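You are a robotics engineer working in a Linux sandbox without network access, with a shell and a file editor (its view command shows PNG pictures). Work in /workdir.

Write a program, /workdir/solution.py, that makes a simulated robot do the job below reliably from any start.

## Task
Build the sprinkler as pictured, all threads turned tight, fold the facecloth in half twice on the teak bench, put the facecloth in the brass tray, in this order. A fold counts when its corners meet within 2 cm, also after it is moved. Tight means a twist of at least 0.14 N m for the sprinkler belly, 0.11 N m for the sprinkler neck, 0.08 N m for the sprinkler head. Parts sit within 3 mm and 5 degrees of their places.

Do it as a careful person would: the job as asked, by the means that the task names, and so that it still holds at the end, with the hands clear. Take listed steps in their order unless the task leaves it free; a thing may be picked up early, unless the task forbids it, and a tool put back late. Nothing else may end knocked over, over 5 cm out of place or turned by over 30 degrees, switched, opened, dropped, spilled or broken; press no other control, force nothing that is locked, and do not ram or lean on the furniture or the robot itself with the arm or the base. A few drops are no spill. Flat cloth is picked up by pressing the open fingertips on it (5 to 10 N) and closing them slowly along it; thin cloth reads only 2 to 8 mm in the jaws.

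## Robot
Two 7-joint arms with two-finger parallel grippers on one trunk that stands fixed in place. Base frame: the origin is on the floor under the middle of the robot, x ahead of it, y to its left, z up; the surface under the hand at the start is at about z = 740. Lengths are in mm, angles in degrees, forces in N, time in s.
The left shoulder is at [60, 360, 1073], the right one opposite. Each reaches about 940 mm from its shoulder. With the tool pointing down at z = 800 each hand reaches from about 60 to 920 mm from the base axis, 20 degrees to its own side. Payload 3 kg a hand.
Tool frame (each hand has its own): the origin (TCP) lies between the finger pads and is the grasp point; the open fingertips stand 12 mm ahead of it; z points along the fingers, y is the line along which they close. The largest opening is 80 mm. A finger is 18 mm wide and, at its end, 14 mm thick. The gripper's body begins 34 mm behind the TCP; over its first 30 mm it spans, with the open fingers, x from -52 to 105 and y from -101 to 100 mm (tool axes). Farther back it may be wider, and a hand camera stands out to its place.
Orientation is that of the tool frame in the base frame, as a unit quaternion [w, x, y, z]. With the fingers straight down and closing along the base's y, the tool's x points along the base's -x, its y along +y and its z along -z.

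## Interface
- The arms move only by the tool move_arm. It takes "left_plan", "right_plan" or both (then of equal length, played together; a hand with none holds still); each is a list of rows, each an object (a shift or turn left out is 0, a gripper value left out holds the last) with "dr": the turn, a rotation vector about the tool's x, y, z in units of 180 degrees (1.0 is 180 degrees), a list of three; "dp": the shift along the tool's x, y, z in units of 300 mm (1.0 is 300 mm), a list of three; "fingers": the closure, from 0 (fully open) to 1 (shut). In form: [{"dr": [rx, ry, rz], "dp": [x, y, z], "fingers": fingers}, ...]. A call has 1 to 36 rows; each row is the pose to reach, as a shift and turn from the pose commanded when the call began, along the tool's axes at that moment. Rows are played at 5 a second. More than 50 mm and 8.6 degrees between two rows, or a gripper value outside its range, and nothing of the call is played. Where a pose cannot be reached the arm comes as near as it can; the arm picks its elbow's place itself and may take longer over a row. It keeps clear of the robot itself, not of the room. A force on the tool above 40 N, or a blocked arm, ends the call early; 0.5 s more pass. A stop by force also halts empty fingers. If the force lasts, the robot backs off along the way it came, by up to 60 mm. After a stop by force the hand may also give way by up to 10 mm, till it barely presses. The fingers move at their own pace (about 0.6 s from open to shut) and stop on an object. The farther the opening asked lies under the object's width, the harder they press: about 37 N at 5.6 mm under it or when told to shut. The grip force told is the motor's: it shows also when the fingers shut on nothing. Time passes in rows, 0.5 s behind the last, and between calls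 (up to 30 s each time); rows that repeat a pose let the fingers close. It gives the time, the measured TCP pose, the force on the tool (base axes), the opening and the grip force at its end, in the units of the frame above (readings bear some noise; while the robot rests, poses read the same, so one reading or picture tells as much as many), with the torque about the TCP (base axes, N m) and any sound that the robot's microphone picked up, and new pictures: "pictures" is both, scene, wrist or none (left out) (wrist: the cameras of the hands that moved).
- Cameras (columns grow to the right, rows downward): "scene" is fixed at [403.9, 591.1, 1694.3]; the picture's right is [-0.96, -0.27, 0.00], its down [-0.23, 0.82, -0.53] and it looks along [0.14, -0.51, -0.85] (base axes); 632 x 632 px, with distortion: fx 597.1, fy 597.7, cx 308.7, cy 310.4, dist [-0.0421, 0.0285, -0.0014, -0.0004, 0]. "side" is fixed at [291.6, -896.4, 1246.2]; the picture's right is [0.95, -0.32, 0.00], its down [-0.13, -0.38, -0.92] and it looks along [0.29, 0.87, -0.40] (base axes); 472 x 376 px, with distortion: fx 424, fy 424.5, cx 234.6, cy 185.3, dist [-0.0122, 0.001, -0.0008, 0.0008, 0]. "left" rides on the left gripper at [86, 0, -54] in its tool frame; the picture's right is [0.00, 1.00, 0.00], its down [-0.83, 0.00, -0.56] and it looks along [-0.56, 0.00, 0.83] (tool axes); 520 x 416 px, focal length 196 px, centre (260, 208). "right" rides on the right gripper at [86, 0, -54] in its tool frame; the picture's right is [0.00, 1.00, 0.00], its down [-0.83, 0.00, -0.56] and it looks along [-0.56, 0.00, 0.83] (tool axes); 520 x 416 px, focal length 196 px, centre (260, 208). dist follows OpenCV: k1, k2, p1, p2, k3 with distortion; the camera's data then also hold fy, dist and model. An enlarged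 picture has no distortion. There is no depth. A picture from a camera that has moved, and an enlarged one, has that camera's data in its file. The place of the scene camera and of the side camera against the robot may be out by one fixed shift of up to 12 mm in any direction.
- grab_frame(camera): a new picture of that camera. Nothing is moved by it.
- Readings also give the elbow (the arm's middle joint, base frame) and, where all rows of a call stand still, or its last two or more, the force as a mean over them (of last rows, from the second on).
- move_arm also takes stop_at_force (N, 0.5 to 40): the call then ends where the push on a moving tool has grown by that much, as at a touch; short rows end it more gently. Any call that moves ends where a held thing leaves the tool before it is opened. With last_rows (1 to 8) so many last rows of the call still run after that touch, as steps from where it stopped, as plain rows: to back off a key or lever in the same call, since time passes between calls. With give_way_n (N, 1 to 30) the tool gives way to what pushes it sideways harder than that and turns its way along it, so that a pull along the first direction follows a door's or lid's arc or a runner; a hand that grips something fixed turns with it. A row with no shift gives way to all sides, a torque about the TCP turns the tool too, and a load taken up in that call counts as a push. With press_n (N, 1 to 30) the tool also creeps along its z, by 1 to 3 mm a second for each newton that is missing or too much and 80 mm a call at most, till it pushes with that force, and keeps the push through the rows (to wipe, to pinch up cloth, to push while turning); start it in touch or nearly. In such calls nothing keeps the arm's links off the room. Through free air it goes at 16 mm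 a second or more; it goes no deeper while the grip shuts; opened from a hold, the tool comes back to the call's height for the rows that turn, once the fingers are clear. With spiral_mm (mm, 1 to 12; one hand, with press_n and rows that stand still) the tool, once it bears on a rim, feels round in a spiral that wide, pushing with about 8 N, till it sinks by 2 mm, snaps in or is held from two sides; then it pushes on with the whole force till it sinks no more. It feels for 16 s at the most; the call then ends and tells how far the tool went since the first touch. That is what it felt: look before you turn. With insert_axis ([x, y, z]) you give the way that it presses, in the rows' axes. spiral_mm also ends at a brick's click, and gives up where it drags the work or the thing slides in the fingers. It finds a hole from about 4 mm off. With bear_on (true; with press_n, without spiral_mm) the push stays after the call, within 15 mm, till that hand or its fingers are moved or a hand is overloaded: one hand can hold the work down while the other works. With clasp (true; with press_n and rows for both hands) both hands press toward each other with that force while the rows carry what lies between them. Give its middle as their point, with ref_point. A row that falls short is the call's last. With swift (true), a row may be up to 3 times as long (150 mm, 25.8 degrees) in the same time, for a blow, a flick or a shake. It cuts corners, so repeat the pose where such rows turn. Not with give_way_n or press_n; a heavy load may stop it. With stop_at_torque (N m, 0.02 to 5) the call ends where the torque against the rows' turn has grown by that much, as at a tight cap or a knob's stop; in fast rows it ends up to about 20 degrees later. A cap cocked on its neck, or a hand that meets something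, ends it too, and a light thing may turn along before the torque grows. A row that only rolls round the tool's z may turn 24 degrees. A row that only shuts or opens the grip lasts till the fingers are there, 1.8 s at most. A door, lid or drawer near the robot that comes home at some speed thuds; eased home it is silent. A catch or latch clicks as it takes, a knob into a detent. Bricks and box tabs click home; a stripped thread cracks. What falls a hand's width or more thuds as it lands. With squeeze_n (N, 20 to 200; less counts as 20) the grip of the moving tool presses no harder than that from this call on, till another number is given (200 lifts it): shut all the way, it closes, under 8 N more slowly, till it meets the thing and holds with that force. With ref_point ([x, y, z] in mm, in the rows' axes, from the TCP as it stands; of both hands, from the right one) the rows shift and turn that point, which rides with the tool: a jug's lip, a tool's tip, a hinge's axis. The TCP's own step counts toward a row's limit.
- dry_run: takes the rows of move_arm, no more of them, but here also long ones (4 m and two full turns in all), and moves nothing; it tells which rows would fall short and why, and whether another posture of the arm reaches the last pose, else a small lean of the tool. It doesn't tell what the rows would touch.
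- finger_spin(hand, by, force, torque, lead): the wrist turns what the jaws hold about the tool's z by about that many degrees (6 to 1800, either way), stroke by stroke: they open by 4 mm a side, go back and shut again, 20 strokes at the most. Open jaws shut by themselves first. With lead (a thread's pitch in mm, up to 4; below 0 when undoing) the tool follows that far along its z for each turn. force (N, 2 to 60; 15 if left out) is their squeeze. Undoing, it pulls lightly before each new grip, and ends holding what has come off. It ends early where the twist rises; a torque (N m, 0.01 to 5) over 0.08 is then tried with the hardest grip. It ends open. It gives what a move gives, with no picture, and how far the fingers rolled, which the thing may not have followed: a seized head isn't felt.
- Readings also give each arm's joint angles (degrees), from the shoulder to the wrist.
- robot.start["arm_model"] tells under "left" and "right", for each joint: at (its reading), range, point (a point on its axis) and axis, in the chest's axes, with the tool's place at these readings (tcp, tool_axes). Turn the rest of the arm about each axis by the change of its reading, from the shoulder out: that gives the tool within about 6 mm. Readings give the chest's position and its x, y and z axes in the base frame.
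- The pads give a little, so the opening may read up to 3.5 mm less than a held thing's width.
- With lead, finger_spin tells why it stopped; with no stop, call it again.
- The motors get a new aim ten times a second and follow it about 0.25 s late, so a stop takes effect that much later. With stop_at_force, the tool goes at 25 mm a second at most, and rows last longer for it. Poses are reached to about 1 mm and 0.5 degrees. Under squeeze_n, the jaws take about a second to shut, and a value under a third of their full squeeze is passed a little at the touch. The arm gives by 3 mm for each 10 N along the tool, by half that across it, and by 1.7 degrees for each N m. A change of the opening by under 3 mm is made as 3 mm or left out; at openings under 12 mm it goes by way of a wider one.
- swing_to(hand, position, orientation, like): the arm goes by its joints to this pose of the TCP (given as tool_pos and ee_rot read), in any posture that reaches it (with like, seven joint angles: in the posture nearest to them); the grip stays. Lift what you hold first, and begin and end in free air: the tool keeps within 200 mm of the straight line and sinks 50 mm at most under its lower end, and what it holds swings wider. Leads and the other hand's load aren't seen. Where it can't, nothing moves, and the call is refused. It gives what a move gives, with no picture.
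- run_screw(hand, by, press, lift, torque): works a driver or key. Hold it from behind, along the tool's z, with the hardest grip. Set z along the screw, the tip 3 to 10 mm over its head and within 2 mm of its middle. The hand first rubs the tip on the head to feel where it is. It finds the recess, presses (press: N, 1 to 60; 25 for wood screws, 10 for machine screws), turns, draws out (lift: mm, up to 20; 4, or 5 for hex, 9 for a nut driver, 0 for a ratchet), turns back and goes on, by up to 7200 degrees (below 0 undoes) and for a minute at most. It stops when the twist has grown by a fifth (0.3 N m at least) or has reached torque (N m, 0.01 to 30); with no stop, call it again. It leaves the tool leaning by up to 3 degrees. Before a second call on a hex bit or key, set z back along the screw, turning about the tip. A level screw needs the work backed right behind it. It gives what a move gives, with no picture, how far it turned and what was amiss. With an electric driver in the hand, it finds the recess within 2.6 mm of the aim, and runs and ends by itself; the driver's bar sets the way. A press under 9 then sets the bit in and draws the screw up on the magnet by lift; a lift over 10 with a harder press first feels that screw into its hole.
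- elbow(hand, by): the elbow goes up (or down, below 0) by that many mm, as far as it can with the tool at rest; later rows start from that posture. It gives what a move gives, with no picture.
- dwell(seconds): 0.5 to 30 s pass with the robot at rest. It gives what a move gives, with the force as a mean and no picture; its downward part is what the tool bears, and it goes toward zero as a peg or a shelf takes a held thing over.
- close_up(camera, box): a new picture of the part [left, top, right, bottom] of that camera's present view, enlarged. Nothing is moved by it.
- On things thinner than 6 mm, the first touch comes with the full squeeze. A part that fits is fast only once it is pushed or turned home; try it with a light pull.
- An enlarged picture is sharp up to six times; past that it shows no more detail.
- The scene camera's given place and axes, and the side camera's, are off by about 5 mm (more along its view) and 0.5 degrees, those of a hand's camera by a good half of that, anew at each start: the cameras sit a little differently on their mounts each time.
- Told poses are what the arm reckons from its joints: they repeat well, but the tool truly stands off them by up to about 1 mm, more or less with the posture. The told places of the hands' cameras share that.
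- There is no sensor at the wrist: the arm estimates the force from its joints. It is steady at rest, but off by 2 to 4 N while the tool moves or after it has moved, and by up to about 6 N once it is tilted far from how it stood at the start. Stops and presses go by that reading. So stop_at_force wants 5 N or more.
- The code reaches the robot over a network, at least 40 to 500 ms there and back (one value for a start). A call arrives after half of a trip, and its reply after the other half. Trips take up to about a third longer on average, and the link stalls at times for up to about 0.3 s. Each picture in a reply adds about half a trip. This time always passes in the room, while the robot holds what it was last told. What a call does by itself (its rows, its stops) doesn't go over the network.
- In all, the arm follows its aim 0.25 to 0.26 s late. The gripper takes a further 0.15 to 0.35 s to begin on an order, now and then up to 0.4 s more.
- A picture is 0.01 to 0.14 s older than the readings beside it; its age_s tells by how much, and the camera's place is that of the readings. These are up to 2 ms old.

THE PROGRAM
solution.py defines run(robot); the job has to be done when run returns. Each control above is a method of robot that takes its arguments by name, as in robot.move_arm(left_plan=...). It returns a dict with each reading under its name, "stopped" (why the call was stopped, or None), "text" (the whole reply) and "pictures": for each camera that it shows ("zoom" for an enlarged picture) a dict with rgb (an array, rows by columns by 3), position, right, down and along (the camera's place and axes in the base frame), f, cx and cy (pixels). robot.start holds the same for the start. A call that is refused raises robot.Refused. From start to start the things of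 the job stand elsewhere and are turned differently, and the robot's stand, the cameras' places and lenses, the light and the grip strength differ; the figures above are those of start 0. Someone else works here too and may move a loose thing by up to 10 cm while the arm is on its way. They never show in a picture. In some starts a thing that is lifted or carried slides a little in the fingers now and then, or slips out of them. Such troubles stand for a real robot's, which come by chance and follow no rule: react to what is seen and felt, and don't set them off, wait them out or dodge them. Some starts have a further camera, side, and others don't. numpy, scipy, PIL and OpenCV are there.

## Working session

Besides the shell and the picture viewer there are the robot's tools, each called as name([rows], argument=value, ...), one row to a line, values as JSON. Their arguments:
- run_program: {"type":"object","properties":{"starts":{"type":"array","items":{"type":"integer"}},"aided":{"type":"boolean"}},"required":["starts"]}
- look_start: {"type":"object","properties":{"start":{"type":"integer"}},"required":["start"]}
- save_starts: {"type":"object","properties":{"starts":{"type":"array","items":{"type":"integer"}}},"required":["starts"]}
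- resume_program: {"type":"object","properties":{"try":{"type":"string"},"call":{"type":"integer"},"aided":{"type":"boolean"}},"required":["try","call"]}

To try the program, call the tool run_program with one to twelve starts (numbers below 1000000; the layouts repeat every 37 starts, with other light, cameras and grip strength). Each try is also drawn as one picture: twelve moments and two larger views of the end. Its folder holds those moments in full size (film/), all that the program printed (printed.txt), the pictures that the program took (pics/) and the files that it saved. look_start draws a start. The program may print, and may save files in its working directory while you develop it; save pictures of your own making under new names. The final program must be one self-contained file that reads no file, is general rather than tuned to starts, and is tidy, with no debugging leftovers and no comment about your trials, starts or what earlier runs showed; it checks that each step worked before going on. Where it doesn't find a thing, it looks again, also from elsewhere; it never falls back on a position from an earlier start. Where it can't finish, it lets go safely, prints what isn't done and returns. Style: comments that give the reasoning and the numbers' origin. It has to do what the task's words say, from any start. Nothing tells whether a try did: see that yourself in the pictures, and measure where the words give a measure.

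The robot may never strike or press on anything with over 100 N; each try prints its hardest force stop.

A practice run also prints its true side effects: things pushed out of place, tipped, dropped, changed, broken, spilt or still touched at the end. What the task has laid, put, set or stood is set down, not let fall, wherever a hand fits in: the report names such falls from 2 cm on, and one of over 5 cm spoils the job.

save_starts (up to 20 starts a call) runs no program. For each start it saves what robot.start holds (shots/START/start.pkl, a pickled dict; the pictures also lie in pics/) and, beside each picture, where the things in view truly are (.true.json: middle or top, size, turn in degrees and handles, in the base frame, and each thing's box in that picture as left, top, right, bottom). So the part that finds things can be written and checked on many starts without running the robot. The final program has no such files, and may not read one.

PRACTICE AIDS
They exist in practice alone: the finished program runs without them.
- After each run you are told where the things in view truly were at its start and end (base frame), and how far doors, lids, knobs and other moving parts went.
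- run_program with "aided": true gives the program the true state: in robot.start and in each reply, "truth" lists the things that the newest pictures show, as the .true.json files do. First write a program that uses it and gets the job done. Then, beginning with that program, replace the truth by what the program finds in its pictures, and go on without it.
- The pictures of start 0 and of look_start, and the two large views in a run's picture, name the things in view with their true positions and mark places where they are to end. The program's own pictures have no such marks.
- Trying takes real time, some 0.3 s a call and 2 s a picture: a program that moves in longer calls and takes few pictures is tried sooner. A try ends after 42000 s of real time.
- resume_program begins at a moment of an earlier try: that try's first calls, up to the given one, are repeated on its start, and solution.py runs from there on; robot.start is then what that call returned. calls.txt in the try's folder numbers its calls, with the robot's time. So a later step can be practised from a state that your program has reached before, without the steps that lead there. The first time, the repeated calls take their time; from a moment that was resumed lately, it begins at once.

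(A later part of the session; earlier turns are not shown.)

```bash
cd /workdir && ls -la src tools && wc -l src/*.py
```

```text
src:
total 140
drwxr-xr-x  2 agent agent  4096 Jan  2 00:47 .
drwxr-xr-x 10 agent agent  4096 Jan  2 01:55 ..
-rw-r--r--  1 agent agent  2504 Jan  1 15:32 00_head.py
-rw-r--r--  1 agent agent  3389 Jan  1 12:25 08_chain.py
-rw-r--r--  1 agent agent  6080 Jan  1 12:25 10_arms.py
-rw-r--r--  1 agent agent  5735 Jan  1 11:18 20_view.py
-rw-r--r--  1 agent agent  9528 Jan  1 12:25 30_shapes.py
-rw-r--r--  1 agent agent  3920 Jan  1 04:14 35_fit.py
-rw-r--r--  1 agent agent  6879 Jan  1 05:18 40_bench.py
-rw-r--r--  1 agent agent  6556 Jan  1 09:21 45_search.py
-rw-r--r--  1 agent agent  6172 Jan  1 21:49 50_room.py
-rw-r--r--  1 agent agent  7598 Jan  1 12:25 55_scout.py
-rw-r--r--  1 agent agent  7735 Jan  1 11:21 60_plan.py
-rw-r--r--  1 agent agent 12208 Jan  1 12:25 65_build.py
-rw-r--r--  1 agent agent  4678 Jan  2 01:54 70_cloth.py
-rw-r--r--  1 agent agent 30411 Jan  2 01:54 75_fold.py

tools:
total 184
drwxr-xr-x  2 agent agent 4096 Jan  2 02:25 .
drwxr-xr-x 10 agent agent 4096 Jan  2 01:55 ..
-rw-r--r--  1 agent agent 4654 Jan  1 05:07 bundle.py
-rw-r--r--  1 agent agent 1091 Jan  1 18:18 carrylog.py
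-rw-r--r--  1 agent agent  884 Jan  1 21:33 crop.py
-rw-r--r--  1 agent agent  292 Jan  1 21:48 ed.py
-rw-r--r--  1 agent agent 2584 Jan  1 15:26 env.py
-rw-r--r--  1 agent agent 1196 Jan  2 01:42 f2.py
-rw-r--r--  1 agent agent 1322 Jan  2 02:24 f3.py
-rw-r--r--  1 agent agent 1500 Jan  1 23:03 folds.py
-rw-r--r--  1 agent agent  415 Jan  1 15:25 h1.py
-rw-r--r--  1 agent agent  385 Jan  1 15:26 h2.py
-rw-r--r--  1 agent agent  645 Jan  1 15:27 h3.py
-rw-r--r--  1 agent agent 3086 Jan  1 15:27 h4.py
-rw-r--r--  1 agent agent  650 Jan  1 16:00 h5.py
-rw-r--r--  1 agent agent  731 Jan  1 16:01 h6.py
-rw-r--r--  1 agent agent 1209 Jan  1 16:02 h7.py
-rw-r--r--  1 agent agent  827 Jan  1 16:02 h8.py
-rw-r--r--  1 agent agent  841 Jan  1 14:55 hang.py
-rw-r--r--  1 agent agent 1619 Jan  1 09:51 ik1.py
-rw-r--r--  1 agent agent  720 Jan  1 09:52 ik2.py
-rw-r--r--  1 agent agent 1220 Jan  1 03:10 k1.py
-rw-r--r--  1 agent agent 2172 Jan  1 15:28 lay.py
-rwxr-xr-x  1 agent agent  271 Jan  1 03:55 lg.sh
-rw-r--r--  1 agent agent 1334 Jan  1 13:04 m.py
-rw-r--r--  1 agent agent  819 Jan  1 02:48 montage.py
-rw-r--r--  1 agent agent  807 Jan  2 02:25 mv.py
-rw-r--r--  1 agent agent  621 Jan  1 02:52 ortho.py
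-rw-r--r--  1 agent agent 1252 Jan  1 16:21 p.py
-rw-r--r--  1 agent agent  841 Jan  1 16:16 pinchlog.py
-rw-r--r--  1 agent agent 1265 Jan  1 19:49 pinchtab.py
-rw-r--r--  1 agent agent 3567 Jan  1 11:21 plantest.py
-rw-r--r--  1 agent agent 2105 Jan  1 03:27 prof.py
-rw-r--r--  1 agent agent 5249 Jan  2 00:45 reach.py
-rw-r--r--  1 agent agent 1904 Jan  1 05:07 refine.py
-rw-r--r--  1 agent agent 1743 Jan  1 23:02 seq.py
-rw-r--r--  1 agent agent  822 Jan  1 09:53 survtest.py
-rw-r--r--  1 agent agent 1077 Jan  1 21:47 t1.py
-rw-r--r--  1 agent agent  461 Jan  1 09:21 t2.py
-rw-r--r--  1 agent agent  760 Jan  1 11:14 t3.py
-rw-r--r--  1 agent agent  644 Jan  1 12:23 t4.py
-rw-r--r--  1 agent agent  934 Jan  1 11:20 t5.py
-rw-r--r--  1 agent agent  590 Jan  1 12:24 t6.py
-rw-r--r--  1 agent agent  181 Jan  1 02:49 truth.py
    82 src/00_head.py
    64 src/08_chain.py
   129 src/10_arms.py
   116 src/20_view.py
   190 src/30_shapes.py
    79 src/35_fit.py
   153 src/40_bench.py
   109 src/45_search.py
   135 src/50_room.py
   135 src/55_scout.py
   160 src/60_plan.py
   252 src/65_build.py
    97 src/70_cloth.py
   518 src/75_fold.py
  2219 total
```

```bash
cd /workdir && cat src/75_fold.py
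```

```text
# ---------------------------------------------------------------- folding the facecloth
# Every pinch is made at a corner that lies flat on the bench. Drawn along by one corner, the cloth
# trails the opposite one. Spread between those two and laid down, it shows the other two. Spread
# by a long edge and laid down, it has the other long edge straight; taken up by that, it is laid
# down again and folded back on itself. The right hand alone makes the second fold.
PARK = {hand: pose_at(SHOULDER[hand] + [530, 0, 20]) for hand in HANDS}
STRIP_YAW, TRAIL_YAW = -20.0, -35.0  # slanted, so that the right arm reaches past the left hand
REACH = (350.0, 770.0)  # from shoulder to wrist, with 30 mm to spare at the elbow's two ends
# A pinch: the jaws' opening, how far in from the edge it is made, its tilt and push, and the
# widths that the jaws then read. The inner finger stands on the cloth; the tilt brings the outer
# one down beside it, where it pushes the edges of all layers up. With both fingers on the cloth
# and close together, only the top layer is gathered.
Pinch = namedtuple('Pinch', 'opening inset tilt push least most')
TOPMOST = Pinch(40, 0, 0, 7, 1.5, 30)
LOOSE = Pinch(50, 21, 3, 8, 3.3, 28)
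SINGLE = Pinch(44, 18, 3, 8, 3.3, 9)
FROM_CORNER = 14.0  # along the edge; the 18 mm finger then stands fully on the cloth
NEAR_FINGER, FAR_FINGER = 1, -1  # of the right hand, as it stands across the folded cloth


class Scoop:
    """A grasp of all layers at the end of the folded cloth that does not shift them on each other.

    The inner fingertip stands still on the pile. The outer finger slides along the bench and turns
    the end up against it; to keep that finger down, the hand tilts as the jaws begin to close.
    """
    ACROSS = 24.0  # from the open edge: the nearer to the corners, the better they stay together

    def __init__(self, layers, opening):
        self.pile = 4 * layers + 0.5  # a layer is about 4 mm thick under a finger
        self.inset = opening - 5  # of the inner fingertip; the outer one starts beside the edge
        self.openings = np.linspace(opening, self.pile + 0.5, int((opening - self.pile - 0.5) / 3.5) + 1)
        self.tilts = np.degrees(np.arcsin(self.pile / (np.maximum(self.openings, 0.6 * opening) + 14)))
        # A layer reads 3.7 mm in the jaws, and half as much again if it is doubled there.
        self.least, self.most = 2.5 * layers, 5.5 * layers + 2

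    def pose(self, edge, along, height, finger, step=-1, tilt=1.0):
        """The pose that has this fingertip there, at a step of the closing and a share of its tilt."""
        pose = pose_at((0, 0, 0), edge.yaw + 90, 0, finger * tilt * self.tilts[step])
        tip = axes_of(pose) @ [0, finger * self.openings[step] / 2, 12]
        return shifted(pose, edge.at(along, self.ACROSS, height) - tip)

    def poses(self, edge, along, height, finger, tilt=1.0):
        return np.array([self.pose(edge, along, height, finger, step, tilt) for step in range(len(self.openings))])


DOUBLE, FOURFOLD = Scoop(2, 50), Scoop(4, 66)
TUNE = dict(land=53, aside=0, high=22, tilt=0.0)


def leaned(hand, pose, least=0, level=False):
    """The pose, leant toward the shoulder, or away from it, as far as the arm needs to reach it.

    If the fingertips are to stay level with each other, it is leant about their line only.
    """
    away = heading(arm_heading(hand, pose) - pose[3])
    way = np.r_[0, 0, 0, 0, -np.sign(away[0]), 0] if level else np.r_[0, 0, 0, 0, -away[0], away[1]]
    leanings = [pose + lean * way for lean in sorted(range(-20, 26 if level else 32, 2), key=lambda lean: abs(lean - least))]
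    stretches = np.array([norm(backed(leaning, WRIST_BACK)[:3] - SHOULDER[hand]) for leaning in leanings])
    return leanings[np.abs(stretches - stretches.clip(*REACH)).argmin()]


def check(condition, otherwise):
    if not condition:
        raise Mishap(otherwise)


class Folder:
    """Folds the facecloth twice between the tray and the bench's right end, and lays it in the tray."""

    def __init__(self, arms, eyes, room):
        self.arms, self.eyes, self.room = arms, eyes, room
        self.front, self.end = room.layout.front, room.layout.wall - BENCH_LENGTH
        self.calibrated = False
        self.attempt = 0
        self.free_corner = (np.zeros(3), np.inf)  # about where, and within what, a single corner lies
        self.hang = np.ones(2)  # how far the cloth hangs from each hand, as a share of what it should

    def fold(self):
        """Returns whether the cloth lies folded in the tray. After a mishap it starts afresh."""
        for self.attempt in range(12):
            try:
                self.put_in_tray(self.fold_across(self.fold_lengthwise(self.spread_out())))
                return True
            except Mishap as mishap:
                print(f'Facecloth: {mishap}.')
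        return False

    def spread_out(self):
        """Gets the cloth from any state to hang from both hands by a long edge. Returns their span."""
        self.let_go()
        if not self.calibrated:
            self.calibrate()
        for _ in range(3):
            if self.draw_out():
                break
        else:
            raise Mishap('no corner came free')
        self.take_diagonal()
        return self.take_long_edge()

    def holds(self, hand):
        return TOPMOST.least < self.arms.width(hand) < TOPMOST.most - 2

    def go(self, hand, pose, opening=None):
        travel(self.arms, self.room, hand, pose, opening)

    def calibrate(self):
        """Measures how the right camera sits on its hand, with the sprinkler as the mark."""
        stack = self.room.parts['foot']
        spot = at_height(stack.centre + [-60, -260, 0], 1060)
        views = []
        for turn in (-25, 25):
            self.go('right', pose_at(spot, bearing(stack.centre - spot) + turn), WIDE_OPEN)
            views.append(self.eyes.closer('right', stack.envelope(18)))
        mount = np.zeros(6)
        align(views, stack, (0, 0, 0, 0), (12, 8, 6, 4, 3, 2, 1.5, 1, 0.7, 0.7), mount)
        log('  mount right', mount[:3], np.degrees(mount[3:]), edge_support(views, stack))
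        if edge_support(views, stack) > SURE:  # else the told place, some 3 mm off, has to do
            self.eyes.mount['right'] = mount
        self.calibrated = True

    def pinch(self, hand, pose, inward, pinch):
        """Presses the open fingertips on the cloth and closes them. Returns whether they hold it.

        `pose` stands on the cloth's edge; `inward` is the bearing from there into the cloth.
        """
        arms, inward = self.arms, heading(inward)
        side = np.sign(axes_of(pose)[:, 1] @ inward)
        pose = at_height(pose, BENCH + 16) + np.r_[pinch.inset * inward, 0, 0, side * pinch.tilt]
        pose = leaned(hand, pose, level=True)
        # The tray is light: a finger that hooks its rim would drag it away.
        tips = pose[:3] + np.linspace(-1, 1, 9)[:, None] * (pinch.opening / 2 + 14) * inward
        check(np.abs(self.room.layout.tray.outside(tips)).min() > 12, "it lies too near the tray's rim")
        arms.move(hand, at_height(pose, BENCH + 80), opening=pinch.opening)
        arms.feel(hand, shifted(pose, UP * pinch.opening / 2 * np.sin(np.radians(pinch.tilt))))
        arms.grip([hand], pinch.opening, press_n=pinch.push)
        pressed = arms.pose(hand)[2] - BENCH
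        for _ in range(3):  # a fold that shifts between the jaws ends the call early
            width = min(arms.width(hand), pinch.opening)
            openings = np.r_[np.linspace(width, 0, int(width / 5) + 1), [0] * 4]
            if arms.play({hand: [{'fingers': closure(opening)} for opening in openings]}, press_n=pinch.push):
                break
        log('  pinched', hand, pinch.opening, 'z', pressed, arms.pose(hand)[2] - BENCH, 'w', arms.width(hand), 'lean', pose[4])
        if pinch.least < arms.width(hand) < pinch.most:
            return True
        self.release([hand], pinch.opening)
        return False

    def release(self, hands, opening):
        """Opens the jaws slowly, and rises slowly till the cloth has slid off the fingers."""
        arms = self.arms
        openings = np.r_[np.arange(max(map(arms.width, hands)) + 6, opening, 7), opening, opening]
        arms.play({hand: [{'fingers': closure(step)} for step in openings] for hand in hands})
        arms.glide({hand: [shifted(arms.pose(hand), UP * rise) for rise in (35, 110)] for hand in hands}, stride=15)

    def let_go(self):
        """Sets down what the hands hold, and parks the left one."""
        arms = self.arms
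        self.hang[:] = 1
        holding = [hand for hand in HANDS if self.holds(hand)]
        if holding:
            arms.glide({hand: [at_height(arms.pose(hand), min(arms.pose(hand)[2], BENCH + 60))] for hand in holding},
                       stride=15)
            self.release(holding, 48)
        for hand, aside in (('right', -60), ('left', 60)):  # up and apart, as far as they get
            pose = shifted(arms.pose(hand), [0, aside * (arms.pose(hand)[2] < 1000), 0])
            arms.glide({hand: [leaned(hand, at_height(pose, max(pose[2], BENCH + 200)))]})
        self.park_left()

    def park_left(self):
        # Dodging the right arm, the left elbow may have sunk; drawn back so, it would meet the wall.
        self.arms.raise_elbow('left')
        self.go('left', PARK['left'], WIDE_OPEN)
        straighten(self.arms, self.room, 'left', 25)

    def strip_edge(self):
        """Where the open edge of the first fold is to lie: as far left as the tray lets it."""
        start = np.array([max(self.front + 75, 395), 0, 0])  # nearer, the right arm is too bent
        edge = Edge(start, start + heading(STRIP_YAW))
        past = ((self.room.layout.tray.corners() - edge.start) @ edge.axes[1]).max() + 42
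        start = edge.start + [0, past / edge.axes[1, 1], 0]
        return Edge(start, start + CLOTH_LONG * edge.axes[0])

    def trail_line(self):
        """The line that the cloth is drawn along: its sides then stay off the tray."""
        edge = self.strip_edge()
        start = edge.at(0, 45 + max(110 - self.room.layout.tray.outside(edge.at(0, 45)), 0))
        return Edge(start, start + 420 * heading(TRAIL_YAW))

    def corner_near(self, hand, spot, reach, ways):
        square = Oblong(spot, 0, (2 * reach + 80,) * 2)
        chart = Chart(spot - reach - 45, spot + reach + 45, 1.5)
        return find_corner(self.eyes.closer(hand, square.corners()), chart,
                           norm(chart.points(BENCH) - spot) < reach, ways)

    def take_corner(self, hand, corner, yaws):
        """Pinches a corner, closing square to one of its edges. Returns it, or None.

        Of the four yaws that do so, each try takes the one nearest to its entry in `yaws`.
        """
        for wished in yaws:
            yaw = wished + (corner.way + 90 - wished) % 90 - 45
            self.arms.move(hand, leaned(hand, pose_at(corner.tip + UP * 100, yaw), level=True), opening=WIDE_OPEN)
            corner = self.corner_near(hand, corner.tip, 30, corner.way + np.arange(-21, 22, 3))
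            probe('corner', corner)
            if corner.clear < 0.5:
                return None
            inward, along = sorted(corner.way + np.array([135, 225]), key=lambda way: abs(heading(way) @ heading(yaw)))
            yaw += (inward - yaw) % 180 - 90
            if self.pinch(hand, pose_at(corner.tip + FROM_CORNER * heading(along), yaw), inward, LOOSE):
                return corner
        return None

    def find_heap(self):
        """Looks at the cloth from above. Returns the picture, a chart, and on that the cloth and
        the places where the jaws can come down."""
        straighten(self.arms, self.room, 'right', 25)  # drawing the cloth out winds it up by much
        aside = heading(137 * self.attempt) * min(15 * self.attempt, 30)
        self.go('right', pose_at(np.array([self.front + 300, self.end + 230, 1100]) + aside, pitch=15), WIDE_OPEN)
        view = self.eyes.whole('right')
        chart = Chart((self.front - 40, self.end - 150), (self.front + 640, self.end + 720), 1.5)
        points = chart.points(BENCH)
        heap = largest_patch(chart.draw([view], pink_measure, BENCH + 10) > 0.2)
        check(heap.sum() > 3000, 'the cloth was not seen')
        # The jaws must come down within reach, on the bench or in the tray, not astride its rim.
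        out = norm(points - at_height(SHOULDER['right'], BENCH))
        level = np.abs(self.room.layout.tray.outside(points)) > 40
        return view, chart, heap, level & (points[..., 0] > self.front + 25) & (290 < out) & (out < 800)

    def pick_up(self):
        """Lifts the cloth by a corner, and returns that; or else by its top layer, so that it falls open."""
        view, chart, heap, level = self.find_heap()
        points = chart.points(BENCH)
        (spot, reach), self.free_corner = self.free_corner, (np.zeros(3), 0)
        if spot is None:  # the end that trailed
            spot = points[heap][(points[heap] @ heading(TRAIL_YAW)).argmin()]
        near_pink = ndimage.distance_transform_edt(~heap) * chart.step < 45  # the hem is not pink
        corner = find_corner(view, chart, level & near_pink & (norm(points - spot) < reach),
                             range(-180, 180, 6), white=0.5 * np.isinf(reach))
        log('  heap', heap.sum(), corner.tip, corner.way, corner.clear, 'reach', reach)
        if corner.clear > 0.6:
            # With its camera outside the corner, the hand has its body over the least cloth.
            yaw = np.clip(wrap(corner.way + 180 - 45) + 45, -40, 130)
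            self.go('right', leaned('right', pose_at(corner.tip + UP * 170, yaw)))
            corner = self.take_corner('right', corner, (yaw, yaw + 90 * np.sign(45.5 - yaw)))
        else:
            corner = None
        if not corner:
            self.take_top_layer(chart, heap, level)
        # Rising over the heap's middle takes the cloth up without dragging it about.
        pose = self.arms.pose('right')
        over = [leaned('right', pose_at(at_height((points[heap].mean(0) + pose[:3]) / 2, z), pose[3]))
                for z in (1000, 1180, 1260)]
        self.arms.move('right', *over, stride=25)
        return corner

    def take_top_layer(self, chart, heap, level):
        points, depth = chart.points(BENCH), ndimage.distance_transform_edt(heap) * level * chart.step
        # Held off its middle, the cloth hangs with one corner lower than the rest.
        inner = points[depth >= min(32, 0.8 * depth.max())]
        for k, opening in enumerate((40, 40, 50, 60)):
            spot = inner[(inner @ heading(TRAIL_YAW + 180 + 40 * ((self.attempt + k + 1) % 3 - 1))).argmax()]
            yaw = 70 - 45 * ((self.attempt + k) % 3)
            self.go('right', leaned('right', pose_at(spot + UP * 170, yaw)))
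            if self.pinch('right', pose_at(spot, yaw), yaw + 90, TOPMOST._replace(opening=opening)):
                return
        raise Mishap('the pinches missed it')
< truncated lines 271-277 >
...85, 170) if corner else 55
        arms.move('right', pose_at(line.at(-130, 0, 520), yaw), stride=25, turn=6)
        # That corner hangs some 460 mm down. It touches at a slant and is drawn on, lest it tuck under.
        arms.move('right', *[leaned('right', pose_at(line.at(along, 0, height), yaw)) for along, height in (
            (-110, 490), (60, 415), (230, 330), (350, 250), (410, 190))], stride=20)
        check(self.holds('right'), 'it slipped from the hand')
        if not corner:
            arms.move('right', leaned('right', pose_at(line.at(470, 50, 90), yaw)), stride=20)
            probe('drawn', line)
            self.let_go()
            self.free_corner = (None, 45)
        return bool(corner)

    def take_diagonal(self):
        """The left hand takes the corner that trails."""
        arms, line = self.arms, self.trail_line()
        arms.raise_elbow('right')
        # The left hand comes in low and leaning back, under the right elbow.
        self.go('left', leaned('left', pose_at(line.at(0, -220, 200), line.yaw), 20), WIDE_OPEN)
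        arms.move('left', leaned('left', pose_at(line.at(0, -20, 190), line.yaw), 20))
        corner = self.corner_near('left', line.at(70, 30), 150, line.yaw + 180 + np.arange(-70, 71, 5))
        log('  trailing', (corner.tip - line.start) @ line.axes.T, corner.way - line.yaw - 180, corner.clear, 'yaw', arms.pose('right')[3])
        probe('trail', line)
        check(corner.clear > 0.5, 'no corner trailed')
        self.free_corner = (corner.tip, 60)
        check(norm((arms.pose('right')[:3] - corner.tip)[:2]) > 290, 'it did not hang by a corner')
        check(self.take_corner('left', corner, (-45, -45, -80)), 'the pinches missed the trailing corner')
        self.free_corner = (corner.tip, 0)

    def both(self, edge, span, *stations, lean_above=190):
        """Ways for both hands, a span apart along an edge, through (across, height) stations."""
        ways = {hand: [] for hand in HANDS}
        for across, height in stations:
            half = np.sqrt(span ** 2 - np.ptp(height * self.hang) ** 2) / 2
            for hand, side, share in zip(HANDS, (-1, 1), self.hang):
                pose = pose_at(edge.at(edge.length / 2 + side * half, across, height * share), edge.yaw + 90 * (side + 1))
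                # Held high, the left hand leans back to keep out of the right arm's way.
                ways[hand].append(leaned(hand, pose, 18 * (hand == 'left' and height > lean_above)))
        return ways

    def span(self):
        return norm((self.arms.pose('left') - self.arms.pose('right'))[:3])

    def carry_both(self, edge, span, *stations, stride=20, **options):
        self.arms.move_all(self.both(edge, span, *stations, **options), stride=stride)
        check(all(map(self.holds, HANDS)), 'it slipped from a hand')

    def take_long_edge(self):
        """Lays the cloth down from its diagonal, changes the right hand to the next corner and
        spreads the long edge that this gives. Returns the hands' span."""
        arms, line = self.arms, self.trail_line()
        span = line.length  # the diagonal less the two pinches; on the bias the cloth stretches easily
        arms.move('left', leaned('left', shifted(arms.pose('left'), UP * 70), 10), stride=20)
        self.carry_both(line, span, (-40, 300), (-125, 280))
        # The two free corners hang 200 mm under the diagonal, each a third of the way from one end.
        self.carry_both(line, span, (-115, 235), (-50, 205), (35, 165), (100, 110), (110, 55), lean_above=0)
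        self.release(['right'], 48)
        straighten(arms, self.room, 'right', 60)  # wound up, the arm would come to meet the left one
        arms.move('right', leaned('right', pose_at(line.at(255, -20, 170), 180)), opening=WIDE_OPEN)
        corner = self.corner_near('right', line.at(300, -60), 100, line.yaw + 80 + np.arange(-35, 36, 5))
        stripe = stripe_shown(self.eyes.whole('right'), corner)
        log('  third', (corner.tip - line.start) @ line.axes.T, corner.way - line.yaw - 80, corner.clear, 'stripe', stripe)
        probe('third', line)
        check(corner.clear > 0.6, 'no third corner was seen')
        if stripe < 0.03:
            # The other half would hook over the edge. Hung by that half's corner, it falls the other way.
            self.free_corner = (line.at(120, -30), 90)
            raise Mishap('its halves fell the wrong way round')
        check(self.take_corner('right', corner, (165, 165, 120)), 'the pinches missed the third corner')
        arms.move('right', leaned('right', shifted(arms.pose('right'), UP * 80)), stride=20)
        edge = self.strip_edge()
        self.carry_both(edge, min(self.span(), 330), (40, 330))
        taut = not arms.glide(self.both(edge, 410, (40, 330)), stride=1.5, stop_at_force=6)
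        log('  stretched', taut, self.span(), [arms.width(hand) for hand in HANDS])
        probe('stretched', edge)
        check(taut and self.span() > 320, 'the hands did not hold a long edge')
        return self.span() - 8

    def find_tail(self):
        """The trailing edge, or None if it is not straight; and how clear its two corners are.

        A corner that is tucked under is blunt, and it makes the edge shorter.
        """
        edge = self.strip_edge()
        near, far = [self.corner_near(hand, edge.at(along + 10, 25), 75, edge.yaw + way + np.arange(-30, 31, 3))
                     for hand, along, way in (('left', 0, 135), ('right', CLOTH_LONG, 45))]
        tail, clear = Edge(near.tip, far.tip), np.array([near.clear, far.clear])
        log('  tail', (near.tip - edge.start) @ edge.axes.T, (far.tip - edge.start) @ edge.axes.T, tail.length,
            near.way - tail.yaw - 135, far.way - tail.yaw - 45, near.clear, far.clear, 'hang', self.hang)
        probe('tail', tail)
        return tail if clear.min() > 0.945 and abs(tail.length - CLOTH_LONG) < 12 else None, clear

    def lay_tail(self, span):
        """Draws the hanging cloth down to the right till its lower edge lies straight. Returns that."""
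        edge = self.strip_edge()
        for _ in range(5):
            # Set down steeply, the edge would tuck under; so it touches at a slant and is drawn on.
            self.carry_both(edge, span, (-25, 305), (-25, 288), stride=15)
            drawn = 115 + 25 * (self.hang.min() < 1)  # a lower hand must go farther to draw as much
            self.carry_both(edge, span, (0, 268), (60, 246), (drawn, 205), (drawn + 15, 130), stride=25)
            tail, clear = self.find_tail()
            if tail:
                return tail
            self.carry_both(edge, span, (80, 230), (20, 305))
            # Where the jaws have gathered more cloth, the corner hangs higher and touches too late.
            self.hang[clear.argmin()] -= 0.11
        raise Mishap('its edge did not come to lie straight')

    def change_edges(self, span):
        """Lets the held edge go and takes the cloth up by the straight one. Returns the new span."""
        arms, edge = self.arms, self.strip_edge()
        # Let go this far out, the upper part falls clear of the edge.
        self.carry_both(edge, span, (195, 100), (200, 55))
        self.release(HANDS, SINGLE.opening)
        self.hang[:] = 1
        for _ in range(4):
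            arms.move_all(self.both(edge, CLOTH_LONG - 2 * FROM_CORNER, (90, 160)))
            tail = self.find_tail()[0]
            check(tail, 'its edge did not stay straight')
            span = tail.length - 2 * FROM_CORNER
            arms.move_all(self.both(tail, span, (0, 100)))
            if self.pinch('left', pose_at(tail.at(FROM_CORNER, 0), tail.yaw), tail.yaw - 90, SINGLE):
                if self.pinch('right', pose_at(tail.at(FROM_CORNER + span, 0), tail.yaw + 180), tail.yaw - 90, SINGLE):
                    self.carry_both(tail, span - 2, (45, 60), (70, 200), (15, 305))
                    return span - 2
                self.release(['left'], SINGLE.opening)
        raise Mishap('the pinches missed its corners')

    def fold_lengthwise(self, span):
        """Lays one long edge on the other. Returns the open edge of the strip."""
        self.lay_tail(span)
        for _ in range(4):  # only pinches made on a straight edge hold the cloth truly enough
            span = self.change_edges(span)
            tail = self.lay_tail(span)
            if self.hang.min() == 1 and abs(tail.yaw - STRIP_YAW) < 2.5:
                break
        else:
            raise Mishap('it did not hang evenly')
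        # Let go just over the lower layer, the pinched rim flips out 26 mm beyond the jaws. The
        # upper layer is laid a little toward the robot: in the second fold it has the shorter way.
        aim = Edge(tail.at(-9, 29), tail.at(tail.length - 9, 37))
        self.carry_both(aim, span, (25, 65), (0, 38), (0, 26), stride=10)
        self.release(HANDS, SINGLE.opening)
        self.arms.move('left', leaned('left', pose_at(tail.at(FROM_CORNER, -170, 280), tail.yaw), 10))
        self.park_left()
        return self.inspect(tail, 2)

    def inspect(self, edge, layers, floor=0.0):
        """Looks straight down on the folded cloth. Returns its open edge, if the layers match."""
        length, width = 2 * CLOTH_LONG / layers, CLOTH_SHORT / 2
        self.arms.move('right', pose_at(edge.at(length / 4 + 100, width / 2, 190), edge.yaw + 90, 10), opening=WIDE_OPEN)
        view = self.eyes.closer('right', edge.at([-40, length + 40], [[-40], [width + 40]]).reshape(-1, 3))
        corners, full = measure_piece(view, edge, length, width, floor + layers * CLOTH_THICK)
        lengths, widths = corners[[1, 3], 0] - corners[[0, 2], 0], corners[2:, 1] - corners[:2, 1]
        log('  piece', corners, full, 'L', lengths, 'W', widths)
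        probe('piece', edge)
        # A layer that lies off its place makes the outline longer or wider by about as much.
        check(np.abs(lengths - length).max() < 20 and np.abs(widths - width).max() < 15 and full > 0.93,
              'its layers did not match')
        return Edge(edge.at(*corners[0]), edge.at(*corners[1]))

    def scoop_up(self, scoop, edge, along, finger):
        """Scoops with the inner fingertip this far along an edge. Returns whether all layers are held."""
        arms, poses = self.arms, scoop.poses(edge, along, scoop.pile, finger)
        arms.move('right', shifted(poses[0], UP * 60), opening=scoop.openings[0])
        arms.feel('right', shifted(poses[0], UP))
        arms.grip(['right'], scoop.openings[0], press_n=10)
        poses += arms.pose('right') - poses[0]
        # The jaws are slower than the arm, so their orders run a row ahead.
        openings = np.r_[scoop.openings[1:], scoop.pile - 3.5, scoop.pile - 7.5, [0] * 4]
        rows = arms.rows('right', np.vstack([poses[:1], poses, poses[[-1] * 4]]))
        if not arms.play({'right': [{**row, 'fingers': closure(opening)} for row, opening in zip(rows, openings)]},
                         press_n=10):
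            arms.grip(['right'], 0)
        log('  pinched right', scoop.openings[0], 'z', poses[0][2] - BENCH, arms.pose('right')[2] - poses[-1][2], 'w', arms.width('right'))
        probe('scooped', edge)
        if scoop.least < arms.width('right') < scoop.most:
            return True
        self.let_down(scoop, scoop.poses(edge, along, scoop.pile + 5, finger))
        return False

    def let_down(self, scoop, poses):
        """Goes through the poses of a scoop backward, which lays the end flat again, and rises."""
        arms, poses = self.arms, poses[::-1]
        arms.move('right', poses[0], stride=12)
        rows = arms.rows('right', np.vstack([poses[:1], poses, poses[-1:]]))
        openings = np.r_[scoop.openings[-2::-1], [scoop.openings[0]] * 3]
        arms.play({'right': [{**row, 'fingers': closure(opening)} for row, opening in zip(rows, openings)]})
        arms.move('right', shifted(poses[-1], UP * 35), pose_at(poses[-1][:3] + UP * 100, poses[-1][3]), stride=15)

    def fold_across(self, strip):
        """Lays the strip's far end on its near end. Returns the open edge of the pad."""
        for _ in range(3):
            if self.scoop_up(DOUBLE, strip, strip.length - DOUBLE.inset, NEAR_FINGER):
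                break
            strip = self.inspect(strip, 2)
        else:
            raise Mishap('the scoops missed a layer')
        # The end goes over in an arch, a little lower than would pull at the fold.
        self.arms.move('right', DOUBLE.pose(strip, strip.length - DOUBLE.inset - 15, 48, NEAR_FINGER),
                       DOUBLE.pose(strip, strip.length / 2, 138, FAR_FINGER, tilt=0), stride=12)
        probe('arch', strip)
        pad = Edge(strip.at(0, TUNE['aside']), strip.at(CLOTH_LONG / 2, TUNE['aside']))
        self.arms.move('right', DOUBLE.pose(pad, TUNE['land'] + 30, 63, FAR_FINGER, tilt=TUNE['tilt']), stride=12)
        check(self.holds('right'), 'it slipped from the hand')
        self.let_down(DOUBLE, DOUBLE.poses(pad, TUNE['land'], TUNE['high'], FAR_FINGER, tilt=TUNE['tilt']))
        return self.inspect(pad, 4)

    def find_tray(self):
        layout = self.room.layout
        straighten(self.arms, self.room, 'right', 25)
        self.go('right', pose_at(at_height(layout.tray.centre, 1060) + [0, -80, 0], 70), WIDE_OPEN)
        layout.tray = find_tray([self.eyes.whole('right')])
        return layout.tray

    def put_in_tray(self, pad):
        """Takes the pad by its open end, which keeps the corners together, and lays it in the tray."""
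        tray, floor, inset = self.find_tray(), TRAY_FLOOR - BENCH, FOURFOLD.inset
        self.go('right', pose_at(pad.at(150, 70, 190), pad.yaw + 90))
        for _ in range(3):
            pad = self.inspect(pad, 4)
            if self.scoop_up(FOURFOLD, pad, inset, FAR_FINGER):
                break
        else:
            raise Mishap('the scoops missed a layer')

        def carry(edge, *stations, stride):
            self.arms.move('right', *[FOURFOLD.pose(edge, *station, FAR_FINGER) for station in stations], stride=stride)
            check(self.holds('right'), 'it slipped from the hand')

        # The far corner hangs 180 mm under the jaws; the pad is peeled off and laid on at a slant.
        carry(pad, (inset + 12, 55), (163, 182), (183, 222), stride=12)
        probe('lifted', pad)
        start = tray.centre + np.array([-pad.length, CLOTH_SHORT / 2]) / 2 @ tray.axes
        # Held off its middle, the pad hangs askew, and lands turned to the left by 14 degrees.
        line = Edge(start, start + heading(tray.yaw - 14))
        carry(line, (233, 242), (233, 212), stride=25)
        carry(line, (223, 182), (173, 142), stride=15)
        carry(line, (inset + 40, floor + 75), (inset + 25, floor + 50), stride=12)
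        # The fingers stay off the tray's floor: they would drag the tray along.
        self.let_down(FOURFOLD, FOURFOLD.poses(line, inset, floor + FOURFOLD.pile + 5, FAR_FINGER))
        self.inspect(Edge(start, start + tray.axes[0]), 4, floor)
```

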